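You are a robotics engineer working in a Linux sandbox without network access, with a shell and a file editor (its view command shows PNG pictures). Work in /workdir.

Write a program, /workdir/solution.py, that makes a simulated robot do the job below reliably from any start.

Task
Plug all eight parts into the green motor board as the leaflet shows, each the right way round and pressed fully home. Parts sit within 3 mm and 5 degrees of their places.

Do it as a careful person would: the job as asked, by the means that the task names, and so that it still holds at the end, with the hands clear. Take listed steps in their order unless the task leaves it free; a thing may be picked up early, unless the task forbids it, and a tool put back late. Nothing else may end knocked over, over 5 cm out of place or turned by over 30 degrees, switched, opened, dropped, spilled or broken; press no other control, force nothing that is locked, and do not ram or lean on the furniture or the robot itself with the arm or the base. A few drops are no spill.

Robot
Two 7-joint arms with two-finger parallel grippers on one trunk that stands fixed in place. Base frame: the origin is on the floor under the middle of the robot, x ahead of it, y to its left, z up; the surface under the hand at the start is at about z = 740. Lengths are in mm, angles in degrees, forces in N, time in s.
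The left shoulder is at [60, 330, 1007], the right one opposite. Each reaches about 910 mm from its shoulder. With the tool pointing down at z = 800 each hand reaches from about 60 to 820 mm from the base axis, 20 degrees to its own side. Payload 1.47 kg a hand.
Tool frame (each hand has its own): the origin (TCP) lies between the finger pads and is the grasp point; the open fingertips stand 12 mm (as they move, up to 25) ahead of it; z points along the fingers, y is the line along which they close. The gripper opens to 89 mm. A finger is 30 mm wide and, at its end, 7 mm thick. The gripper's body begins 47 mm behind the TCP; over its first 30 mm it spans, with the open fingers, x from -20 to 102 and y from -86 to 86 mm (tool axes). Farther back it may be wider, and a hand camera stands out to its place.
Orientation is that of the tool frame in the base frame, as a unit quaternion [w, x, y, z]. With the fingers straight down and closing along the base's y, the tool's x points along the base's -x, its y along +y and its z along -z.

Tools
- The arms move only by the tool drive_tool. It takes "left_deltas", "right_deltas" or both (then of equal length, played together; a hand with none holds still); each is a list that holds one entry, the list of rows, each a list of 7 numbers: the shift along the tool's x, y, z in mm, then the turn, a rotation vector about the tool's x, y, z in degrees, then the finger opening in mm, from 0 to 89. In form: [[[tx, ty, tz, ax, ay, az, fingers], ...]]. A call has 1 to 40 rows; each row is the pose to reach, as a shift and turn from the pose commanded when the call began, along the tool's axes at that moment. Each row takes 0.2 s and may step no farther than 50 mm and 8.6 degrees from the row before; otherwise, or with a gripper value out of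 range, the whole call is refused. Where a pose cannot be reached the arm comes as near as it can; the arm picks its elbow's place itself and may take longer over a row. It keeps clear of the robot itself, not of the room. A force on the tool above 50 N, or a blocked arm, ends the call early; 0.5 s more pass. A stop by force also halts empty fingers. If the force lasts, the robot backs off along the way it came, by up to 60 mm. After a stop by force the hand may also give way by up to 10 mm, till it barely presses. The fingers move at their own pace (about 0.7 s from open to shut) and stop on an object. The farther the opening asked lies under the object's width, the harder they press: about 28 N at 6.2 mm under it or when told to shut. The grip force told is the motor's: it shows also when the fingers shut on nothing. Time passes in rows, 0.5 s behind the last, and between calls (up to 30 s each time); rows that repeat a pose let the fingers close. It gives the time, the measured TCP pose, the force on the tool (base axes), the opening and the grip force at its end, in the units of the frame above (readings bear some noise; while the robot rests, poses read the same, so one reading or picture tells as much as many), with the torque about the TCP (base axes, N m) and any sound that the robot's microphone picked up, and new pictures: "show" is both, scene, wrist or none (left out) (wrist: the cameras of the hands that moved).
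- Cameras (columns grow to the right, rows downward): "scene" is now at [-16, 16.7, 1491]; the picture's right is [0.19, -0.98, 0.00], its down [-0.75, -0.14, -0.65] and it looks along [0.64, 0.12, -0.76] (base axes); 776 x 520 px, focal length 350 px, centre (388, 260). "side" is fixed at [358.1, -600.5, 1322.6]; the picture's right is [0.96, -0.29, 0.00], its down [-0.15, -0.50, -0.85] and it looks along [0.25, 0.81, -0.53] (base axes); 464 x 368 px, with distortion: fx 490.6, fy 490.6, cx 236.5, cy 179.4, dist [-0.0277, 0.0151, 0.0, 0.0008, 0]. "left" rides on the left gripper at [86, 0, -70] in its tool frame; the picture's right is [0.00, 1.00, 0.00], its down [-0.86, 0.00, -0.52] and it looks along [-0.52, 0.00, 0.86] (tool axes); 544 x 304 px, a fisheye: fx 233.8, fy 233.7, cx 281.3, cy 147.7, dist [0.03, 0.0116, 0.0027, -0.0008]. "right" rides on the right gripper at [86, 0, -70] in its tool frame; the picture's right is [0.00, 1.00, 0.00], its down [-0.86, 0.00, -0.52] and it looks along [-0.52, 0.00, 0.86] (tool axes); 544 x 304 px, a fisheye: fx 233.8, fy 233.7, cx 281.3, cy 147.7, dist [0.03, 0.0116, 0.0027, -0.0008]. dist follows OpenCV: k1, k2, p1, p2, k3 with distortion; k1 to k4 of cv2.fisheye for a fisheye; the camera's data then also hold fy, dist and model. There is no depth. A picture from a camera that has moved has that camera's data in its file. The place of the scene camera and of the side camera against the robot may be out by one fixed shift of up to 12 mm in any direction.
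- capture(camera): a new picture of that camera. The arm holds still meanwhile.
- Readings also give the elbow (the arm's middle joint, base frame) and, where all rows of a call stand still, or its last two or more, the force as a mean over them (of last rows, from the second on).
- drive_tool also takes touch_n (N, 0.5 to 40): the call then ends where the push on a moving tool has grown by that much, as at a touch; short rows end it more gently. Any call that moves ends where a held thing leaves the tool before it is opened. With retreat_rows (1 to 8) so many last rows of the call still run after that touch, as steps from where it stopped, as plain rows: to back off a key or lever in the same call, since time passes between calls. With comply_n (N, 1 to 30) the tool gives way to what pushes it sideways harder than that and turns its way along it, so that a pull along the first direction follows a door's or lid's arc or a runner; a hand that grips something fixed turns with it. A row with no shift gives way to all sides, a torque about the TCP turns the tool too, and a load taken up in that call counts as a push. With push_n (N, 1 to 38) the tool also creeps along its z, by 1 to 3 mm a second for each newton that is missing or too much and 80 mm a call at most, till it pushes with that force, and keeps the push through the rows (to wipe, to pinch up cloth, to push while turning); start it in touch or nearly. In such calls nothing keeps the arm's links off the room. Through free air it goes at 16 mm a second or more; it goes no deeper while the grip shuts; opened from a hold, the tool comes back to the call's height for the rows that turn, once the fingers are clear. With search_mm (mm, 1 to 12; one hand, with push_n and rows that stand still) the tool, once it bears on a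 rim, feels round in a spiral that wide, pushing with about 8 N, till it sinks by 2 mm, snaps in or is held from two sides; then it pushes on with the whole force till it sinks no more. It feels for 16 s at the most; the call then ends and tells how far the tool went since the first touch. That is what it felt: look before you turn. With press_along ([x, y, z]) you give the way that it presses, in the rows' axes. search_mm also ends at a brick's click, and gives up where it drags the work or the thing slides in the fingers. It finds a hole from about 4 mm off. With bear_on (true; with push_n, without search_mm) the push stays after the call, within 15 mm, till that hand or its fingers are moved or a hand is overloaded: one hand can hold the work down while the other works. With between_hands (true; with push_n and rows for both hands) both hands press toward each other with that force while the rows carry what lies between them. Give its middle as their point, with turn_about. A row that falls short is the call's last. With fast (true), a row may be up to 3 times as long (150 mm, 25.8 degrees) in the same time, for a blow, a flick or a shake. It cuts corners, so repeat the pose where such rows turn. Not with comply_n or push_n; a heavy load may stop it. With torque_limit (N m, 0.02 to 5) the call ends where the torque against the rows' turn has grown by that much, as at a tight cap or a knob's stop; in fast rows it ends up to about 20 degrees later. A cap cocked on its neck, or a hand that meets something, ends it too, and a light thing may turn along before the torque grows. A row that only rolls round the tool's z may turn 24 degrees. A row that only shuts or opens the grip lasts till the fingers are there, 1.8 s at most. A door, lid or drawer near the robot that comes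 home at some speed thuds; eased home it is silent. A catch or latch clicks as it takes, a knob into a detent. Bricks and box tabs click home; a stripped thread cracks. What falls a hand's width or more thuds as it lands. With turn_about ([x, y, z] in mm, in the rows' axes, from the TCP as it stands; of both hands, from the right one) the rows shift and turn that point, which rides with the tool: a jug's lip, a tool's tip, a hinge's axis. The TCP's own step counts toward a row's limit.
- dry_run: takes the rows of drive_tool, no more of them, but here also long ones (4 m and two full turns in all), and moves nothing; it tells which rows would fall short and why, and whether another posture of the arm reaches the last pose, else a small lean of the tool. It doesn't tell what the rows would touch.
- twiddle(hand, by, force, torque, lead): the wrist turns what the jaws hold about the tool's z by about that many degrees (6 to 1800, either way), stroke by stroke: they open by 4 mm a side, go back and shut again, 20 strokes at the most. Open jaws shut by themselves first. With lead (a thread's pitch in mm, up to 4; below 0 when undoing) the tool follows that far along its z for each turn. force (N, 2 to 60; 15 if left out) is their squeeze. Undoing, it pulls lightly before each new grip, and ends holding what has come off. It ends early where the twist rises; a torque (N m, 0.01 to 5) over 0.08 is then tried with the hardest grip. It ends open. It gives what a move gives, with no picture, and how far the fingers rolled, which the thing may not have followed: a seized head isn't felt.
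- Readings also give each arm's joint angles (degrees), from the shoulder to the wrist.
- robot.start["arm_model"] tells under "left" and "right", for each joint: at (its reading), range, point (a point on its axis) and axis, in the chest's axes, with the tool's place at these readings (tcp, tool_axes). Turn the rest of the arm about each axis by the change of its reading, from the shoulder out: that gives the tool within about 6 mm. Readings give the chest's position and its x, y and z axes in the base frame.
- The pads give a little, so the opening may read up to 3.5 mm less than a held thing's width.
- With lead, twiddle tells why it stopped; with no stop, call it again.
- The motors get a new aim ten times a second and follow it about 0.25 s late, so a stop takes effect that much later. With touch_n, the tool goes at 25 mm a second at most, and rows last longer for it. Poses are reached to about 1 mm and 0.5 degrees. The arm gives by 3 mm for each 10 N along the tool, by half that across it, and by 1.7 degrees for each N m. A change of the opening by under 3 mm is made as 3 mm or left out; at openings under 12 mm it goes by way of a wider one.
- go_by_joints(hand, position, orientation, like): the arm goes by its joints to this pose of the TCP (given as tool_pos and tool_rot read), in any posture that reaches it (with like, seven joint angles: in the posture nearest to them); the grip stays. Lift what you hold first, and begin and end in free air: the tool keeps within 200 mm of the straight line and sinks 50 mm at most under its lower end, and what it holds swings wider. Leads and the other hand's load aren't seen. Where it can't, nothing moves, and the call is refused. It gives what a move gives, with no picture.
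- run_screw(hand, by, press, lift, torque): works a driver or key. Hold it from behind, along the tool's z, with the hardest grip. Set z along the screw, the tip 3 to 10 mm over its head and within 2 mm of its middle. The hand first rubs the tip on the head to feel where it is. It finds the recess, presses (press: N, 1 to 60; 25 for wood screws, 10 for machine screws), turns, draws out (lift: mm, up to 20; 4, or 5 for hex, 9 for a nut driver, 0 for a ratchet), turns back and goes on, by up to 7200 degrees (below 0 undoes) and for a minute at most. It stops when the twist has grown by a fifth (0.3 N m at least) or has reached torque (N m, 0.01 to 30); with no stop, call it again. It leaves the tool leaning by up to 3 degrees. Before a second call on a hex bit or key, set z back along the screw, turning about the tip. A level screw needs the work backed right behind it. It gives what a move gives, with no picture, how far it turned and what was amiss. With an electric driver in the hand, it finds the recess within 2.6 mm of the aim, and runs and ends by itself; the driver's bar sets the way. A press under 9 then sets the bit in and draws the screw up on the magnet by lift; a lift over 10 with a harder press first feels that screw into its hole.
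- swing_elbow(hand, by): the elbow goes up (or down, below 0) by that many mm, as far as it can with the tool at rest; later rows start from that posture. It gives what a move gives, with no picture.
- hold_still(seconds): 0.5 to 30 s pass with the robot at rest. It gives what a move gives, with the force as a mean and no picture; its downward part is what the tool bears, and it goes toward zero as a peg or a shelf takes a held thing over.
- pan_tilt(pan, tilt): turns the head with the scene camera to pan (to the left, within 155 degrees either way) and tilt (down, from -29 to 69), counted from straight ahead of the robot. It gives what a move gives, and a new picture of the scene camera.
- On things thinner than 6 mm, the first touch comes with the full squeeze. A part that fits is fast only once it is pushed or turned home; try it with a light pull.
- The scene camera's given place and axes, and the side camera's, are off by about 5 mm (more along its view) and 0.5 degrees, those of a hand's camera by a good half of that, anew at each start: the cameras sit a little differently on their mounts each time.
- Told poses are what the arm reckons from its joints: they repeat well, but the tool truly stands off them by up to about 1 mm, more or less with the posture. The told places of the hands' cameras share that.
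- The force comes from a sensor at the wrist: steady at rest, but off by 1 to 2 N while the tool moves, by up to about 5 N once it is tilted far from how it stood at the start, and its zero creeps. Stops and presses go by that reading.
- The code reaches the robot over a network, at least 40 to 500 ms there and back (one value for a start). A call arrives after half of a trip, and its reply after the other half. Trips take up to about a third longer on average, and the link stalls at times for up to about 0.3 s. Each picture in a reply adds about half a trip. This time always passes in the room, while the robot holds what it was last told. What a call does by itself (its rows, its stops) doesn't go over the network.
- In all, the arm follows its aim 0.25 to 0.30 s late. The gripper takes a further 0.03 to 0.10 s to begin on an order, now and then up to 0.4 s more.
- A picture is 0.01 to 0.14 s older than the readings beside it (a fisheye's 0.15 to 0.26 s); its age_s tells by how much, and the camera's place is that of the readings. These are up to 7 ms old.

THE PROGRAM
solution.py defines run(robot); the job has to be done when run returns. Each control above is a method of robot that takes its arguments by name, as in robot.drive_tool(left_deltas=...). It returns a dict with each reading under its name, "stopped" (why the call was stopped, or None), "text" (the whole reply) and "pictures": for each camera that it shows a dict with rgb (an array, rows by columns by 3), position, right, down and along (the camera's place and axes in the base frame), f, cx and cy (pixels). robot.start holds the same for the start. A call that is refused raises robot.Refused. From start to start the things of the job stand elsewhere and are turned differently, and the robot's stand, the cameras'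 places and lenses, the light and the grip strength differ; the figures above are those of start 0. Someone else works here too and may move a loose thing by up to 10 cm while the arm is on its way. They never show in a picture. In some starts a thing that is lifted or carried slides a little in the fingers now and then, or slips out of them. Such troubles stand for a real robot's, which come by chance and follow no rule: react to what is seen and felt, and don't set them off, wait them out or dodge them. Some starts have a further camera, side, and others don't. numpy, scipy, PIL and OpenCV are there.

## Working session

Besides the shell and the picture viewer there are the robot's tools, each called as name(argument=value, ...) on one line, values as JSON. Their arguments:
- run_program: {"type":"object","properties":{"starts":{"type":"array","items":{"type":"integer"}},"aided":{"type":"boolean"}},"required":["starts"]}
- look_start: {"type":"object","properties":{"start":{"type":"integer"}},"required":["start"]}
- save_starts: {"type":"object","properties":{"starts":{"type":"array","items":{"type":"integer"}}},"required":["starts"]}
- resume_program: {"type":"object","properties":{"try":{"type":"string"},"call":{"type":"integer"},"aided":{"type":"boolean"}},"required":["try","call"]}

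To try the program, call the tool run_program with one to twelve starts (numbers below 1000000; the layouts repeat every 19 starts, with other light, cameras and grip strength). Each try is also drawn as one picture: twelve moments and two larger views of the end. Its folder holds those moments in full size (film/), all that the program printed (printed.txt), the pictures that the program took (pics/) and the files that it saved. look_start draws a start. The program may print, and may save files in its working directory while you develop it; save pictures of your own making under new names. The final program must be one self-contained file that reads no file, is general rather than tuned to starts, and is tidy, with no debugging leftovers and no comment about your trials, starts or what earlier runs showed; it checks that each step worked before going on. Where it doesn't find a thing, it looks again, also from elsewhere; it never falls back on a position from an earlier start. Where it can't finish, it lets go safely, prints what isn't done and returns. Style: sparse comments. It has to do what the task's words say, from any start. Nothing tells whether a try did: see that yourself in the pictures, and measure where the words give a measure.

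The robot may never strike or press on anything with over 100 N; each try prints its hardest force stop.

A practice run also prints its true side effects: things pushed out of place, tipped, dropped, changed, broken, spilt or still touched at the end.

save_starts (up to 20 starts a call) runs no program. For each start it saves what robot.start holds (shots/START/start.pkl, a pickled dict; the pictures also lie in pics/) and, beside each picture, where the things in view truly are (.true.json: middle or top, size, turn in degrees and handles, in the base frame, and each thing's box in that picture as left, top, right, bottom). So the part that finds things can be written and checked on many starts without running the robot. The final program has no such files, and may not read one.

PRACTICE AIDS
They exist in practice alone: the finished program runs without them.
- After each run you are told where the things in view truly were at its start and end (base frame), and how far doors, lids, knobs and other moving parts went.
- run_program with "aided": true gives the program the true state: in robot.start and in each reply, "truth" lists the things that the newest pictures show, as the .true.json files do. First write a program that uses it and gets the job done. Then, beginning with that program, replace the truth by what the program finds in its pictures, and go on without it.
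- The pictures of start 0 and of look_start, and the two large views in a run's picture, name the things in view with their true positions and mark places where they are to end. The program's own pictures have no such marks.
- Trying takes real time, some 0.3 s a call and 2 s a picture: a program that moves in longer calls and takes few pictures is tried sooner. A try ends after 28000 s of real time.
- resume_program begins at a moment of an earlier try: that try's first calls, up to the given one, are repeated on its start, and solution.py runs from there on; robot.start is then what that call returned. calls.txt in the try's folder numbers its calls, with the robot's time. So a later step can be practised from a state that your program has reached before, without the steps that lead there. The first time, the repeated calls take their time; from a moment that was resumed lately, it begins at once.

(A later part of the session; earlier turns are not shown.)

run_program(starts=[112,113,114,115,116,117,118,119,120,121,122,123], aided=true)

```text
start 112: the program ran to its end; ended at 1003 s after 455 calls; force stops 0; side effects: none; picture: runs/041_start112/film.png
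truly, at the start (base frame, mm): motor board middle [543.0, 213.0, 759.0], turned -15.0 degrees; processor module middle [547.0, -37.0, 762.0], turned -90.0 degrees; motor driver middle [653.0, -25.0, 763.0], turned -90.0 degrees; motor driver middle [653.0, -80.0, 763.0], turned -90.0 degrees; motor driver middle [653.0, -135.0, 763.0], turned -90.0 degrees; relay middle [600.0, -25.0, 767.0], turned -90.0 degrees; fuse middle [600.0, -80.0, 762.0], turned -90.0 degrees; terminal plug middle [600.0, -135.0, 762.0], turned -90.0 degrees; speed knob middle [542.0, -107.0, 760.0], turned 17.0 degrees; module board middle [595.0, -80.0, 749.0], turned -90.0 degrees
truly, at the end (base frame, mm): motor board middle [543.0, 213.0, 759.0], turned -15.0 degrees; processor module middle [491.0, 202.0, 770.0], turned -15.0 degrees; motor driver middle [574.0, 230.0, 771.0], turned -15.0 degrees; motor driver middle [534.0, 241.0, 771.0], turned -15.0 degrees; motor driver middle [493.0, 252.0, 771.0], turned -15.0 degrees; relay middle [577.0, 179.0, 775.0], turned -15.0 degrees; fuse middle [607.0, 171.0, 770.0], turned -16.0 degrees; terminal plug middle [613.0, 220.0, 771.0], turned -15.0 degrees; speed knob middle [542.0, 188.0, 775.0], turned 51.0 degrees
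seat processor module False 26
seat relay False 27
seat speed knob False 17
All eight parts are home.
filled 8 calls 455 pics 91 cpu 145

start 113: the program ran to its end; ended at 1308 s after 631 calls; force stops 1, the hardest at 50 N; side effects: none; picture: runs/041_start113/film.png
truly, at the start (base frame, mm): motor board middle [696.0, 197.0, 759.0], turned -55.0 degrees; processor module middle [643.0, -63.0, 762.0], turned 145.0 degrees; motor driver middle [756.0, -28.0, 763.0], turned -94.0 degrees; motor driver middle [752.0, -83.0, 763.0], turned -94.0 degrees; motor driver middle [748.0, -138.0, 763.0], turned -94.0 degrees; relay middle [703.0, -24.0, 767.0], turned -94.0 degrees; fuse middle [699.0, -79.0, 762.0], turned -94.0 degrees; terminal plug middle [695.0, -134.0, 762.0], turned -94.0 degrees; speed knob middle [643.0, -117.0, 760.0], turned -94.0 degrees; module board middle [694.0, -79.0, 749.0], turned -94.0 degrees
truly, at the end (base frame, mm): motor board middle [696.0, 197.0, 759.0], turned -55.0 degrees; processor module middle [649.0, 221.0, 770.0], turned -55.0 degrees; motor driver middle [731.0, 190.0, 771.0], turned -55.0 degrees; motor driver middle [707.0, 224.0, 771.0], turned -55.0 degrees; motor driver middle [682.0, 258.0, 771.0], turned -55.0 degrees; relay middle [700.0, 149.0, 775.0], turned 125.0 degrees; fuse middle [718.0, 123.0, 770.0], turned -55.0 degrees; terminal plug middle [754.0, 157.0, 771.0], turned -54.0 degrees; speed knob middle [679.0, 178.0, 775.0], turned -99.0 degrees
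seat processor module False 25
Trying again: the motor driver slipped out.
seat motor driver False 25
Trying again: the relay slipped out.
seat relay False 26
seat speed knob False 16
All eight parts are home.
filled 8 calls 631 pics 136 cpu 230

start 114: the program ran to its end; ended at 1025 s after 493 calls; force stops 0; side effects: none; picture: runs/041_start114/film.png
truly, at the start (base frame, mm): motor board middle [634.0, 141.0, 759.0], turned -137.0 degrees; processor module middle [547.0, -37.0, 762.0], turned -90.0 degrees; motor driver middle [653.0, -25.0, 763.0], turned -90.0 degrees; motor driver middle [653.0, -80.0, 763.0], turned -90.0 degrees; motor driver middle [653.0, -135.0, 763.0], turned -90.0 degrees; relay middle [585.0, -45.0, 761.0], turned 102.0 degrees; fuse middle [622.0, -31.0, 754.0], turned 21.0 degrees; terminal plug middle [600.0, -135.0, 762.0], turned -90.0 degrees; speed knob middle [547.0, -122.0, 760.0], turned -90.0 degrees; module board middle [595.0, -80.0, 749.0], turned -90.0 degrees
truly, at the end (base frame, mm): motor board middle [634.0, 141.0, 759.0], turned -137.0 degrees; processor module middle [652.0, 190.0, 770.0], turned -137.0 degrees; motor driver middle [694.0, 162.0, 771.0], turned -137.0 degrees; motor driver middle [663.0, 133.0, 771.0], turned -137.0 degrees; motor driver middle [632.0, 105.0, 771.0], turned -137.0 degrees; relay middle [587.0, 130.0, 775.0], turned 43.0 degrees; fuse middle [564.0, 109.0, 770.0], turned 43.0 degrees; terminal plug middle [603.0, 78.0, 771.0], turned -137.0 degrees; speed knob middle [614.0, 154.0, 775.0], turned -28.0 degrees
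All eight parts are home.
filled 8 calls 493 pics 107 cpu 184

start 115: the program ran to its end; ended at 1182 s after 575 calls; force stops 0; side effects: none; picture: runs/041_start115/film.png
truly, at the start (base frame, mm): motor board middle [593.0, 179.0, 759.0], turned 94.0 degrees; processor module middle [553.0, -66.0, 762.0], turned 171.0 degrees; motor driver middle [653.0, -25.0, 763.0], turned -90.0 degrees; motor driver middle [653.0, -80.0, 763.0], turned -90.0 degrees; motor driver middle [653.0, -135.0, 763.0], turned -90.0 degrees; relay middle [600.0, -25.0, 767.0], turned -90.0 degrees; fuse middle [600.0, -80.0, 762.0], turned -90.0 degrees; terminal plug middle [578.0, -109.0, 759.0], turned -11.0 degrees; speed knob middle [547.0, -122.0, 760.0], turned -90.0 degrees; module board middle [595.0, -80.0, 749.0], turned -90.0 degrees; controller leaflet middle [854.0, 123.0, 873.0], turned -90.0 degrees
truly, at the end (base frame, mm): motor board middle [593.0, 179.0, 759.0], turned 94.0 degrees; processor module middle [620.0, 134.0, 770.0], turned 94.0 degrees; motor driver middle [570.0, 161.0, 771.0], turned 94.0 degrees; motor driver middle [567.0, 203.0, 771.0], turned 94.0 degrees; motor driver middle [572.0, 119.0, 771.0], turned 94.0 degrees; relay middle [614.0, 222.0, 775.0], turned -86.0 degrees; fuse middle [613.0, 253.0, 770.0], turned -87.0 degrees; terminal plug middle [564.0, 243.0, 771.0], turned -87.0 degrees; speed knob middle [617.0, 186.0, 775.0], turned -113.0 degrees
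seat processor module False 26
Trying again: the motor driver slipped out.
Trying again: the motor driver slipped out.
seat motor driver False 25
Trying again: the terminal plug has shifted in the fingers.
seat speed knob False 17
All eight parts are home.
filled 8 calls 575 pics 123 cpu 204

start 116: the program ran to its end; ended at 1014 s after 493 calls; force stops 0; side effects: none; picture: runs/041_start116/film.png
truly, at the start (base frame, mm): motor board middle [587.0, 228.0, 759.0], turned -132.0 degrees; processor module middle [549.0, 17.0, 762.0], turned -93.0 degrees; motor driver middle [656.0, 24.0, 763.0], turned -93.0 degrees; motor driver middle [639.0, -44.0, 763.0], turned -7.0 degrees; motor driver middle [650.0, -86.0, 763.0], turned -93.0 degrees; relay middle [603.0, 27.0, 767.0], turned -93.0 degrees; fuse middle [586.0, -51.0, 754.0], turned -91.0 degrees; terminal plug middle [597.0, -83.0, 762.0], turned -93.0 degrees; speed knob middle [545.0, -67.0, 760.0], turned -93.0 degrees; module board middle [595.0, -28.0, 749.0], turned -93.0 degrees
truly, at the end (base frame, mm): motor board middle [587.0, 228.0, 759.0], turned -132.0 degrees; processor module middle [601.0, 278.0, 770.0], turned -132.0 degrees; motor driver middle [617.0, 223.0, 771.0], turned -132.0 degrees; motor driver middle [645.0, 254.0, 771.0], turned -132.0 degrees; motor driver middle [588.0, 192.0, 771.0], turned -132.0 degrees; relay middle [541.0, 213.0, 775.0], turned -132.0 degrees; fuse middle [521.0, 190.0, 770.0], turned -132.0 degrees; terminal plug middle [562.0, 162.0, 771.0], turned 48.0 degrees; speed knob middle [566.0, 240.0, 775.0], turned -25.0 degrees
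seat processor module False 25
seat speed knob False 19
All eight parts are home.
filled 8 calls 493 pics 103 cpu 174

start 117: the program ran to its end; ended at 1257 s after 515 calls; force stops 0; side effects: none; picture: runs/041_start117/film.png
truly, at the start (base frame, mm): motor board middle [637.0, 213.0, 759.0], turned -36.0 degrees; processor module middle [597.0, -37.0, 762.0], turned -90.0 degrees; motor driver middle [703.0, -25.0, 763.0], turned -90.0 degrees; motor driver middle [703.0, -80.0, 763.0], turned -90.0 degrees; motor driver middle [703.0, -135.0, 763.0], turned -90.0 degrees; relay middle [650.0, -25.0, 767.0], turned -90.0 degrees; fuse middle [650.0, -80.0, 762.0], turned -90.0 degrees; terminal plug middle [650.0, -135.0, 762.0], turned -90.0 degrees; speed knob middle [597.0, -122.0, 760.0], turned -90.0 degrees; module board middle [645.0, -80.0, 749.0], turned -90.0 degrees
truly, at the end (base frame, mm): motor board middle [637.0, 213.0, 759.0], turned -36.0 degrees; processor module middle [586.0, 221.0, 770.0], turned -36.0 degrees; motor driver middle [639.0, 243.0, 771.0], turned -36.0 degrees; motor driver middle [673.0, 218.0, 771.0], turned -36.0 degrees; motor driver middle [605.0, 267.0, 771.0], turned -36.0 degrees; relay middle [657.0, 169.0, 775.0], turned -37.0 degrees; fuse middle [682.0, 150.0, 770.0], turned -36.0 degrees; terminal plug middle [705.0, 194.0, 771.0], turned -36.0 degrees; speed knob middle [628.0, 190.0, 775.0], turned -64.0 degrees
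seat processor module False 26
seat speed knob False 18
All eight parts are home.
filled 8 calls 515 pics 109 cpu 196

start 118: the program ran to its end; ended at 1323 s after 618 calls; force stops 0; side effects: none; picture: runs/041_start118/film.png
truly, at the start (base frame, mm): motor board middle [635.0, 103.0, 759.0], turned -131.0 degrees; processor module middle [547.0, -87.0, 762.0], turned -90.0 degrees; motor driver middle [643.0, -73.0, 763.0], turned -177.0 degrees; motor driver middle [653.0, -130.0, 763.0], turned -90.0 degrees; motor driver middle [639.0, -189.0, 763.0], turned 167.0 degrees; relay middle [600.0, -75.0, 767.0], turned -90.0 degrees; fuse middle [621.0, -136.0, 754.0], turned -93.0 degrees; terminal plug middle [600.0, -185.0, 762.0], turned -90.0 degrees; speed knob middle [547.0, -172.0, 760.0], turned -90.0 degrees; module board middle [595.0, -130.0, 749.0], turned -90.0 degrees
truly, at the end (base frame, mm): motor board middle [635.0, 103.0, 759.0], turned -131.0 degrees; processor module middle [648.0, 153.0, 770.0], turned -131.0 degrees; motor driver middle [692.0, 130.0, 771.0], turned -131.0 degrees; motor driver middle [664.0, 98.0, 771.0], turned -131.0 degrees; motor driver middle [637.0, 67.0, 771.0], turned -131.0 degrees; relay middle [589.0, 87.0, 775.0], turned -131.0 degrees; fuse middle [569.0, 64.0, 770.0], turned -131.0 degrees; terminal plug middle [610.0, 37.0, 771.0], turned -131.0 degrees; speed knob middle [613.0, 114.0, 775.0], turned -60.0 degrees; module board middle [598.0, -147.0, 749.0], turned -90.0 degrees
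Trying again: the relay slipped out.
Trying again: the left hand was held up.
While clearing the hands: the relay slipped out.
Trying again: the fuse was not gripped as meant.
seat speed knob False 15
All eight parts are home.
filled 8 calls 618 pics 136 cpu 209

start 119: the program ran to its end; ended at 1101 s after 559 calls; force stops 0; side effects: none; picture: runs/041_start119/film.png
truly, at the start (base frame, mm): motor board middle [677.0, 104.0, 759.0], turned -145.0 degrees; processor module middle [609.0, -77.0, 762.0], turned -73.0 degrees; motor driver middle [703.0, -75.0, 763.0], turned -90.0 degrees; motor driver middle [703.0, -130.0, 763.0], turned -90.0 degrees; motor driver middle [703.0, -185.0, 763.0], turned -90.0 degrees; relay middle [650.0, -75.0, 767.0], turned -90.0 degrees; fuse middle [632.0, -150.0, 754.0], turned -119.0 degrees; terminal plug middle [650.0, -185.0, 762.0], turned -90.0 degrees; speed knob middle [605.0, -182.0, 760.0], turned 88.0 degrees; module board middle [645.0, -130.0, 749.0], turned -90.0 degrees
truly, at the end (base frame, mm): motor board middle [677.0, 104.0, 759.0], turned -145.0 degrees; processor module middle [701.0, 150.0, 770.0], turned -145.0 degrees; motor driver middle [669.0, 69.0, 771.0], turned -145.0 degrees; motor driver middle [704.0, 93.0, 771.0], turned -145.0 degrees; motor driver middle [739.0, 117.0, 771.0], turned -145.0 degrees; relay middle [628.0, 100.0, 775.0], turned -145.0 degrees; fuse middle [603.0, 82.0, 770.0], turned 35.0 degrees; terminal plug middle [637.0, 46.0, 771.0], turned -145.0 degrees; speed knob middle [658.0, 121.0, 775.0], turned 84.0 degrees
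seat processor module False 26
seat speed knob False 16
All eight parts are home.
filled 8 calls 559 pics 111 cpu 180

start 120: the program ran to its end; ended at 925 s after 446 calls; force stops 0; side effects: none; picture: runs/041_start120/film.png
truly, at the start (base frame, mm): motor board middle [561.0, 269.0, 759.0], turned 75.0 degrees; processor module middle [535.0, 5.0, 762.0], turned -87.0 degrees; motor driver middle [641.0, 23.0, 763.0], turned -87.0 degrees; motor driver middle [643.0, -32.0, 763.0], turned -87.0 degrees; motor driver middle [646.0, -87.0, 763.0], turned -87.0 degrees; relay middle [603.0, -33.0, 767.0], turned -100.0 degrees; fuse middle [569.0, 9.0, 754.0], turned 3.0 degrees; terminal plug middle [593.0, -89.0, 762.0], turned -87.0 degrees; speed knob middle [560.0, -61.0, 760.0], turned -175.0 degrees; module board middle [585.0, -35.0, 749.0], turned -87.0 degrees
truly, at the end (base frame, mm): motor board middle [560.0, 269.0, 759.0], turned 75.0 degrees; processor module middle [572.0, 218.0, 770.0], turned 75.0 degrees; motor driver middle [532.0, 260.0, 771.0], turned 75.0 degrees; motor driver middle [521.0, 219.0, 771.0], turned 75.0 degrees; motor driver middle [542.0, 301.0, 771.0], turned 75.0 degrees; relay middle [594.0, 304.0, 775.0], turned -105.0 degrees; fuse middle [602.0, 334.0, 770.0], turned -105.0 degrees; terminal plug middle [553.0, 339.0, 771.0], turned -105.0 degrees; speed knob middle [585.0, 269.0, 775.0], turned -83.0 degrees
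seat relay False 25
All eight parts are home.
filled 8 calls 446 pics 97 cpu 167

start 121: the program ran to its end; ended at 922 s after 478 calls; force stops 0; side effects: none; picture: runs/041_start121/film.png
truly, at the start (base frame, mm): motor board middle [537.0, 288.0, 759.0], turned -141.0 degrees; processor module middle [547.0, 63.0, 762.0], turned -90.0 degrees; motor driver middle [653.0, 75.0, 763.0], turned -90.0 degrees; motor driver middle [653.0, 20.0, 763.0], turned -90.0 degrees; motor driver middle [653.0, -35.0, 763.0], turned -90.0 degrees; relay middle [601.0, 63.0, 761.0], turned -134.0 degrees; fuse middle [638.0, 39.0, 754.0], turned -92.0 degrees; terminal plug middle [600.0, -35.0, 762.0], turned -90.0 degrees; speed knob middle [555.0, -38.0, 760.0], turned 51.0 degrees; module board middle [595.0, 20.0, 749.0], turned -90.0 degrees
truly, at the end (base frame, mm): motor board middle [537.0, 288.0, 759.0], turned -141.0 degrees; processor module middle [558.0, 336.0, 771.0], turned -141.0 degrees; motor driver middle [598.0, 306.0, 771.0], turned -141.0 degrees; motor driver middle [565.0, 279.0, 771.0], turned -141.0 degrees; motor driver middle [533.0, 253.0, 771.0], turned -141.0 degrees; relay middle [489.0, 280.0, 775.0], turned -141.0 degrees; fuse middle [465.0, 261.0, 770.0], turned 39.0 degrees; terminal plug middle [502.0, 227.0, 771.0], turned 39.0 degrees; speed knob middle [517.0, 303.0, 775.0], turned 101.0 degrees
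seat relay False 25
seat speed knob False 16
All eight parts are home.
filled 8 calls 478 pics 102 cpu 138

start 122: the program ran to its end; ended at 1800 s after 689 calls; force stops 0; side effects: none; picture: runs/041_start122/film.png
truly, at the start (base frame, mm): motor board middle [598.0, 236.0, 759.0], turned -33.0 degrees; processor module middle [547.0, 13.0, 762.0], turned -90.0 degrees; motor driver middle [653.0, 25.0, 763.0], turned -90.0 degrees; motor driver middle [653.0, -30.0, 763.0], turned -90.0 degrees; motor driver middle [653.0, -85.0, 763.0], turned -90.0 degrees; relay middle [600.0, 25.0, 767.0], turned -90.0 degrees; fuse middle [600.0, -30.0, 762.0], turned -90.0 degrees; terminal plug middle [601.0, -63.0, 759.0], turned -61.0 degrees; speed knob middle [551.0, -54.0, 760.0], turned -175.0 degrees; module board middle [595.0, -30.0, 749.0], turned -90.0 degrees; controller leaflet middle [848.0, 224.0, 873.0], turned -86.0 degrees
truly, at the end (base frame, mm): motor board middle [596.0, 236.0, 759.0], turned -33.0 degrees; processor module middle [544.0, 242.0, 770.0], turned -33.0 degrees; motor driver middle [597.0, 266.0, 771.0], turned -33.0 degrees; motor driver middle [562.0, 289.0, 771.0], turned -33.0 degrees; motor driver middle [632.0, 243.0, 771.0], turned -33.0 degrees; relay middle [618.0, 193.0, 775.0], turned -33.0 degrees; fuse middle [644.0, 176.0, 770.0], turned -33.0 degrees; terminal plug middle [665.0, 221.0, 771.0], turned -34.0 degrees; speed knob middle [588.0, 213.0, 775.0], turned -157.0 degrees
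Trying again: the relay slipped out.
Trying again: the relay slipped out.
Trying again: the relay slipped out.
Trying again: the relay slipped out.
Trying again: the relay slipped out.
Trying again: the terminal plug slipped out.
seat speed knob False 17
All eight parts are home.
filled 8 calls 689 pics 154 cpu 313

start 123: the program ran to its end; ended at 1056 s after 454 calls; force stops 0; side effects: none; picture: runs/041_start123/film.png
truly, at the start (base frame, mm): motor board middle [536.0, 130.0, 759.0], turned 22.0 degrees; processor module middle [547.0, -37.0, 762.0], turned -90.0 degrees; motor driver middle [653.0, -25.0, 763.0], turned -90.0 degrees; motor driver middle [653.0, -80.0, 763.0], turned -90.0 degrees; motor driver middle [552.0, -88.0, 763.0], turned -86.0 degrees; relay middle [600.0, -25.0, 767.0], turned -90.0 degrees; fuse middle [600.0, -80.0, 762.0], turned -90.0 degrees; terminal plug middle [600.0, -135.0, 762.0], turned -90.0 degrees; speed knob middle [547.0, -122.0, 760.0], turned -90.0 degrees; module board middle [595.0, -80.0, 749.0], turned -90.0 degrees
truly, at the end (base frame, mm): motor board middle [537.0, 130.0, 759.0], turned 22.0 degrees; processor module middle [502.0, 90.0, 771.0], turned 22.0 degrees; motor driver middle [551.0, 163.0, 771.0], turned 22.0 degrees; motor driver middle [513.0, 147.0, 771.0], turned 22.0 degrees; motor driver middle [474.0, 132.0, 771.0], turned 22.0 degrees; relay middle [584.0, 123.0, 775.0], turned 22.0 degrees; fuse middle [613.0, 135.0, 770.0], turned 22.0 degrees; terminal plug middle [589.0, 178.0, 771.0], turned -158.0 degrees; speed knob middle [551.0, 110.0, 775.0], turned -78.0 degrees
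seat relay False 24
seat speed knob False 16
seat speed knob False 16
All eight parts are home.
filled 8 calls 454 pics 92 cpu 143
```

```bash
cd /workdir; export OMP_NUM_THREADS=1 OPENBLAS_NUM_THREADS=1; cat dev/final.py | head -30; python3 dev/slips.py runs/041* | cut -c1-130; grep -n -B12 -A22 "held up" runs/041_start118/notes.txt | grep -v "  bear" | cut -c1-200; grep -B6 -A6 STOP runs/041_start113/notes.txt | cut -c1-220
```

```text
from lib import *
# last true tilt / height of every part seen on the board
for run in sys.argv[1:]:
    try: d=pickle.load(open(f'/workdir/runs/{run}/log.pkl','rb'))
    except FileNotFoundError: continue
    B=d['log'][-1]['board']; out={}
    for e in d['log']:
        for t in e['truth'] or []:
            for i,s in enumerate(SOCKETS):
                if t['name']==s.kind.name and norm((apply(B,s.pose[:3,3])-t['centre'])[:2])<6 and t['centre'][2]<780: out[i]=f"{t['centre'][2]:.0f}/{t.get('tilt',0)}"
    print(run,' '.join(out.get(i,'-') for i in range(8)))
041_start113 114 right motor driver w 12.90 at [ 752. -144.  840.] tilt 1 found [ 706.2 -136.   762.1] 47 | 114 r {'pace': 12} wan
041_start113 370 left relay w 21.60 at [700.  81. 846.] tilt 10 found [671.9  26.3 748.7] 61 | 370 l {'pace': 35} want [ -13.6 -16
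041_start115 158 right motor driver w 12.90 at [606.  61. 837.] tilt 1 found [626.9  30.5 748.5] 37 | 158 r {'pace': 35} want [ -7
041_start115 238 right motor driver w 29.90 at [478. -71. 831.] tilt 1 found [499.2  47.8 748. ] 121 | 238 r {'pace': 35} want [-2
041_start118 292 right relay w 17.60 at [496.  -1. 868.] tilt 37 found [583.9   2.4 748.7] 88 | 292 r {'pace': 35} want [-108.3   
041_start122 259 left relay w 21.60 at [606.  84. 836.] tilt 1 found [748.9 142.3 756.5] 154 | 259 l {'pace': 35} want [  18.1 -16
041_start122 280 left relay w 21.60 at [749. 146. 787.] tilt 0 found [746.9 140.7 748.2] 5 | 280 l {'pace': 1.5, 'rest': 1} want [
041_start122 295 left relay w 21.60 at [750. 143. 823.] tilt 0 found [745.7 142.3 748.3] 4 | 295 l {'pace': 12} want [ -0.2   0.1 
041_start122 310 left relay w 21.60 at [748. 148. 828.] tilt 1 found [745.8 148.1 747.9] 2 | 310 l {'pace': 12} want [  0.    0.  
041_start122 354 right relay w 21.60 at [451. -40. 827.] tilt 0 found [418.7 -49.4 751. ] 33 | 354 r {'pace': 35} want [-164.9  -1
041_start122 529 left terminal plug w 14.80 at [488. 110. 875.] tilt 49 found [395.3 240.3 750.7] 160 | 529 l {'pace': 35} want [-
173-309  69 plans ((-inf left insert) (-0.20 left set_down) (1.59 left pass_over) (-inf right insert) (-0.20 right set_down) (1.62 right pass_over))
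174-311  70 pick [-0.4 -0.3  0.2 -0.1  0.  -1.3] 0.98 0.89
175-315  70 grasp 21.60 22.00 None [ 0.3 -0.2  0.4 -0.   0.3 -0. ]
176-316  71     true-in-hand [-0.1  0.  -0.1] tilt 90 91
177-316  71 hold [-0.4 -0.1] 0.83 109 free [-0.5 -0.2  0.   2.5 -0.5 -0. ] 0.81 22.00
178-317  71 lift [ 0.1 -0.1 -0.2]
179-324  72     true-in-hand [-0.9 -0.3 -0.1] tilt 59 60
180-324  72 hold [-0.1  0.4] 0.80 106 free [ 0.   0.5  0.  -1.1 -0.1 -0. ] 0.82 22.00
181-330  75 pass [-1.4 -0.8 -0.2  0.1 -2.2 -0.7] 0.91 401
182-333  75 grasp 17.60 18.00 None [ 0.3 -0.4  0.3 -0.3 -0.2  0.1]
183-337  75 STOP stopped in row 1 (right hand): the held thing left the tool; the commanded pose is now the measured one
184-337  75 SOUND heard: thud
185:337  75 >>> Trying again: the left hand was held up.
186-341  75 >>> While clearing the hands: the relay slipped out.
187-342  75 jump left [370. 470. 940.] [-137.   48.  123.  142.  -40.   74.   11.]
188-350  78 examine left relay None
189-351  78 jump left [370. 470. 940.] [-140.   45.  125.  142.  -38.   72.    8.]
190-360  81 examine right relay ([ 313.8 -151.3  748.4] 90.40 1.22)
191-360  81 plans ((-inf left insert) (-0.20 left set_down) (1.59 left pass_over) (-inf right insert) (-0.20 right set_down) (1.39 right pass_over))
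192-361  81 jump right [ 370. -470.  940.] [-46. -25.  20. 144.  10.  60. -32.]
193-368  84 examine left relay ([ 313.4 -151.6  748.6] 90.57 1.14)
194-368  84 plans ((-inf left insert) (-0.20 left set_down) (1.59 left pass_over))
195-370  85 pick [-0.2  0.3 -0.   0.1  0.4 -0.3] 1.00 0.89
196-374  85 grasp 21.60 22.00 None [-0.1 -0.2 -0.6 -0.1  0.1 -0.2]
197-375  86     true-in-hand [-0.4  0.1 -0.4] tilt 90 90
198-375  86 hold [-0.2 -0.2] 0.85 132 free [-0.2 -0.1  0.  -0.5 -2.4 -0.2] 0.91 22.00
199-376  86 lift [ 0.2 -0.3 -0.1]
200-382  87     true-in-hand [ 0.6  0.1 -0.4] tilt 45 45
201-382  87 hold [0.9 0.1] 0.68 106 free [-0.   0.1  0.  -0.4  2.4  0. ] 0.94 22.00
202-388  90 pass [ 0.5  0.2  0.7  0.   1.3 -0.5] 0.84 413
203-392  90 grasp 21.60 22.00 None [-0.2 -0.3 -0.4 -0.1  0.   0.1]
204-397  90 jump left [370. 470. 940.] [-142.   43.  126.  142.  -36.   71.    7.]
205-399  91     true-in-hand [-0.1 -0.1 -0. ] tilt 45 44
206-399  91 hold [ 0.2 -0.1] 0.85 131 free [ 0.1 -0.1  0.  -0.5 -0.6 -0.1] 0.88 22.00
207-401  92     true-in-hand [-0.5  0.1 -0.7] tilt 1 1
106  25 plans ((-inf left insert) (0.41 left set_down) (-inf right insert) (0.83 right set_down))
108  26 pick [-0.   0.4  0.3  0.2 -0.1 -0.8] 0.89 0.34
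111  26 grasp 12.90 12.80 None [-0.4  0.3  0.3  0.2  0.1 -0.2]
112  27     true-in-hand [-0.  -1.1 -1.5] tilt 0 0
112  27 hold [-0.5 -0.1] 0.66 86 free [-0.6 -0.1  0.  -0.1 -0.7  0. ] 0.65 12.80
113  27 lift [ 0.2 -0.2  0. ]
114  27 STOP stopped in row 4 (right hand): the held thing left the tool; the commanded pose is now the measured one
114  27 >>> Trying again: the motor driver slipped out.
122  30 examine right motor driver ([ 706.2 -136.   762.1] 179.78 0.68)
122  30 plans ((-inf left insert) (-0.20 left set_down) (-0.09 left pass_over) (-inf right insert) (-0.20 right set_down) (0.84 right pass_over))
122  30 plans ((-inf left insert) (0.41 left set_down) (-inf right insert) (0.83 right set_down))
128  33 examine right motor driver ([ 708.4 -136.1  761.8] 179.80 0.74)
128  33 plans ((-inf right insert) (-0.20 right set_down) (0.83 right pass_over))
--
260  58   bear 2.50 [704.9 223.8 796.4] [ 0.7  0.4 27.6]
261  58   bear 2.50 [705.  223.8 796.3] [-2.3  0.  32.2]
262  58   bear 2.50 [704.9 223.8 796.3] [ 0.7  0.4 33.1]
263  58   bear 2.50 [704.8 223.8 796.2] [ 0.1  0.5 36.7]
264  58   bear 2.50 [704.9 223.8 796. ] [-2.   0.  39.4]
265  58   bear 1.82 [704.8 223.5 795.1] [ 1.5  0.3 39.9]
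266  58 STOP stopped in row 1 (left hand): the arm was blocked; the commanded pose is now the measured one
266  58   bear 1.47 [704.9 223.5 795.1] [-1.5  0.9  2.9]
266  58 seat motor driver True 2
272  58 press motor driver True -0.04 -0.04 1
280  61 misfit motor driver [-0.1 -0.3  0.1 -0.9 -0.4  0. ] 0.74
280  61 >>> 3: the motor driver is home.
280  61 plans ((0.66 left insert) (0.62 left set_down) (-inf right insert) (0.78 right set_down))
--
333  73   bear 2.50 [729.7 189.9 796.2] [ 1.8 -0.4 27.4]
334  73   bear 2.50 [729.7 189.9 796.1] [-0.8  0.3 31.5]
335  73   bear 2.50 [729.7 189.9 796. ] [ 0.1  0.2 33.5]
336  73   bear 2.50 [729.6 189.9 796. ] [ 0.3  0.2 35.6]
337  73   bear 2.50 [729.6 189.9 795.9] [-3.   1.  40.1]
338  73   bear 1.33 [729.4 189.7 795.5] [ 0.9  0.1 39.7]
339  73 STOP stopped in row 2 (left hand): the arm was blocked; the commanded pose is now the measured one
339  73   bear 1.61 [729.7 189.6 795.2] [-3.2  1.6  3.3]
339  73 seat motor driver True 3
340  73   bear -1.61 [729.6 189.6 795.2] [ 1.5 -1.4 -1.7]
341  73   bear 1.89 [729.6 189.6 795.2] [-0.4 -0.5  1.7]
347  73 press motor driver True -0.05 -0.05 0
355  76 misfit motor driver [-0.2 -0.2 -0.  -0.7  0.6 -0. ] 0.80
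--
361  79 plans ((1.22 left insert) (0.82 left set_down))
363  80 pick [ 0.1  0.1  0.2  0.1 -0.2  0.4] 0.94 0.87
366  80 grasp 21.60 22.10 None [-0.2 -0.   0.   0.1  0.1  0.2]
367  81     true-in-hand [-0.2 -0.2 -0.2] tilt 0 1
367  81 hold [-0.2 -0. ] 0.89 137 free [-0.3 -0.   0.   0.3 -1.7  0. ] 0.93 22.10
368  81 lift [ 0.4  0.3 -0.3]
370  81 STOP stopped in row 4 (left hand): the held thing left the tool; the commanded pose is now the measured one
370  81 >>> Trying again: the relay slipped out.
378  84 examine left relay ([671.9  26.3 748.7] 90.91 1.27)
378  84 plans ((-inf left insert) (-0.20 left set_down) (0.63 left pass_over) (-inf right insert) (-0.20 right set_down) (0.79 right pass_over))
379  84 jump left [370. 470. 940.] [-70. -32.  41. 144.  23.  63. -44.]
386  87 examine right relay ([672.3  25.5 748.4] 90.55 1.27)
386  87 plans ((-inf right insert) (-0.20 right set_down) (0.79 right pass_over))
--
442  97   bear 4.00 [700.1 148.1 817.2] [-0.4 -0.1  5.3]
443  97   bear 4.00 [700.  148.  817.2] [-0.9  0.4  9.8]
444  97   bear 4.00 [699.9 148.2 817.1] [-1.9  1.1 14.2]
445  97   bear 4.00 [699.2 148.5 816.9] [-1.6  0.7 18.3]
446  97   bear 4.00 [698.8 148.7 816.8] [-0.5 -0.6 22.1]
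447  97   bear 2.50 [698.7 148.7 816.8] [-2.   0.9 25.2]
448  97 STOP stopped in row 2 (left hand): the force on the tool passed its limit at 50 N (the readings are from after the stop); the commanded pose is now the measured one
448  97 SOUND heard: snap
448  97   bear 2.50 [698.1 148.9 814.6] [0.  0.1 0.3]
448  97 press relay True 2.74 0.14 0
456 100 misfit relay [-0.5 -0.2  0.7  1.1 -1.2  0.2] 1.27
456 100 >>> 5: the relay is home.
456 100 plans ((0.22 left insert) (-0.20 left set_down) (-0.76 right insert) (-0.20 right set_down))
```

```bash
cd /workdir; awk '$1>=250 && $1<=420' runs/041_start122/notes.txt | grep -v "  bear" | cut -c1-190
```

```text
251  55 pick [ 0.6  0.2  0.1 -0.1  0.5 -0.5] 0.94 0.82
255  55 grasp 21.60 22.10 None [-0.1 -0.   0.6  0.2  0.   0.3]
256  56     true-in-hand [-1.1  0.3  0.4] tilt 0 0
256  56 hold [ 0.  -0.1] 0.89 137 free [ 0.1  0.   0.  -2.   0.7 -0. ] 0.88 22.10
257  56 lift [ 0.  -0.1 -0.3]
259  56 STOP stopped in row 4 (left hand): the held thing left the tool; the commanded pose is now the measured one
259  56 >>> Trying again: the relay slipped out.
267  59 examine left relay None
275  63 examine left relay ([748.9 142.3 756.5] 122.67 1.20)
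275  63 plans ((-inf left insert) (-inf left set_down) (-inf right insert) (-inf right set_down))
279  63 snatch 0.00 (11.59 0.39)
280  63 >>> Trying again: the relay slipped out.
288  66 examine left relay ([746.9 140.7 748.2] 90.48 1.15)
288  66 plans ((-inf left insert) (-inf left set_down) (-inf right insert) (-inf right set_down))
293  66 snatch 32.40 (9.51 0.31)
294  66 lift [ 0.1  0.2 -0.4]
295  66 STOP stopped in row 4 (left hand): the held thing left the tool; the commanded pose is now the measured one
295  66 >>> Trying again: the relay slipped out.
303  69 examine left relay ([745.7 142.3 748.3] 90.47 1.18)
303  69 plans ((-inf left insert) (-inf left set_down) (-inf right insert) (-inf right set_down))
308  69 snatch 32.90 (5.64 0.18)
309  69 lift [ 0.   0.2 -0.4]
310  69 STOP stopped in row 4 (left hand): the held thing left the tool; the commanded pose is now the measured one
310  69 >>> Trying again: the relay slipped out.
318  72 examine left relay ([745.8 148.1 747.9] 90.41 1.16)
318  72 plans ((-inf left insert) (-inf left set_down) (-inf right insert) (-inf right set_down))
322  72 snatch 35.60 (0.24 0.27)
323  72 lift [0.  0.3 0.2]
336  75 examine left relay ([461.9 138.8 748.2] 90.77 1.25)
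336  75 plans ((-inf left insert) (-0.20 left set_down) (0.69 left pass_over) (-inf right insert) (-0.20 right set_down) (1.61 right pass_over))
337  75 jump left [370. 470. 940.] [ 108.   33. -138.  144.   24.   64.  -45.]
344  78 examine right relay ([461.5 138.8 748.5] 90.89 1.24)
344  78 plans ((-inf right insert) (-0.20 right set_down) (1.61 right pass_over))
346  79 pick [-0.1  0.   0.2 -0.2  0.1 -0.1] 1.00 0.90
350  79 grasp 21.60 22.10 None [-0.7  0.1  0.3 -0.4 -0.  -0.2]
351  80     true-in-hand [-0.1 -0.2 -0.3] tilt 90 91
351  80 hold [ 0.1 -0. ] 0.99 154 free [ 0.1 -0.   0.  -0.3 -1.4  0.1] 0.96 22.10
352  80 lift [-0.1  0.1 -0.3]
354  80 STOP stopped in row 6 (right hand): the held thing left the tool; the commanded pose is now the measured one
354  80 >>> Trying again: the relay slipped out.
357  80 jump right [ 370. -470.  940.] [-139.   45.  124.  142.  -38.   72.    8.]
364  83 examine left relay ([418.7 -49.4 751. ] 90.88 1.22)
364  83 plans ((-inf left insert) (-0.20 left set_down) (1.22 left pass_over) (-inf right insert) (-0.20 right set_down) (1.60 right pass_over))
365  83 jump left [370. 470. 940.] [-141.   44.  125.  142.  -37.   70.    7.]
372  86 examine right relay ([418.2 -48.9 750.7] 90.94 1.17)
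372  86 plans ((-inf right insert) (-0.20 right set_down) (1.60 right pass_over))
374  87 pick [-0.2 -0.  -0.   0.3  0.5  0.2] 1.00 0.85
378  87 grasp 17.60 17.90 None [-0.3  0.5 -0.4 -0.1 -0.1  0. ]
379  88     true-in-hand [-0.2  0.6 -0.3] tilt 90 91
379  88 hold [0. 0.] 0.97 142 free [-0.  -0.  -0.   0.5 -0.5  0.2] 0.96 17.90
380  88 lift [-0.1  0.  -0.5]
386  89     true-in-hand [-0.2  0.1 -0.7] tilt 44 45
386  89 hold [ 1.4 -0.1] 0.76 112 free [-0.  -0.   0.  -0.1  2.6 -0.2] 0.88 17.90
392  92 pass [-0.   0.4  1.6  0.1  1.8 -0.1] 0.76 371
396  92 grasp 17.60 17.90 None [ 0.7 -0.1  0.1  0.2 -0.3 -0.1]
401  92 jump right [ 370. -470.  940.] [   6.    7.  -33.  114. -175.  -60.  150.]
403  93     true-in-hand [-0.7 -0.5 -0.1] tilt 44 44
403  93 hold [-0.3 -0.1] 0.68 100 free [ 0.1 -0.2  0.   2.6  1.1  0. ] 0.66 17.90
405  94     true-in-hand [-0.7  0.7  0.7] tilt 1 1
405  94 hold [ 0. -0.] 0.76 112 free [-0.  -0.1  0.   0.6  2.  -0.1] 0.85 17.90
407  95     true-in-hand [-1.1  0.3  0.1] tilt 1 1
407  95 hold [1.3 0. ] 0.80 119 free [ 0.2  0.   0.   0.1  3.1 -0. ] 0.85 17.90
411  95 touch [-0.3 -0.   3. ]
413  96     true-in-hand [ 0.9  0.5 -0.5] tilt 0 0
413  96 hold [-1.6 -0. ] 0.77 114 free [ 1.  -0.   0.  -0.1  3.3 -0. ] 0.85 17.90
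416  96 touch [ 0.7 -0.7 -0.2]
```

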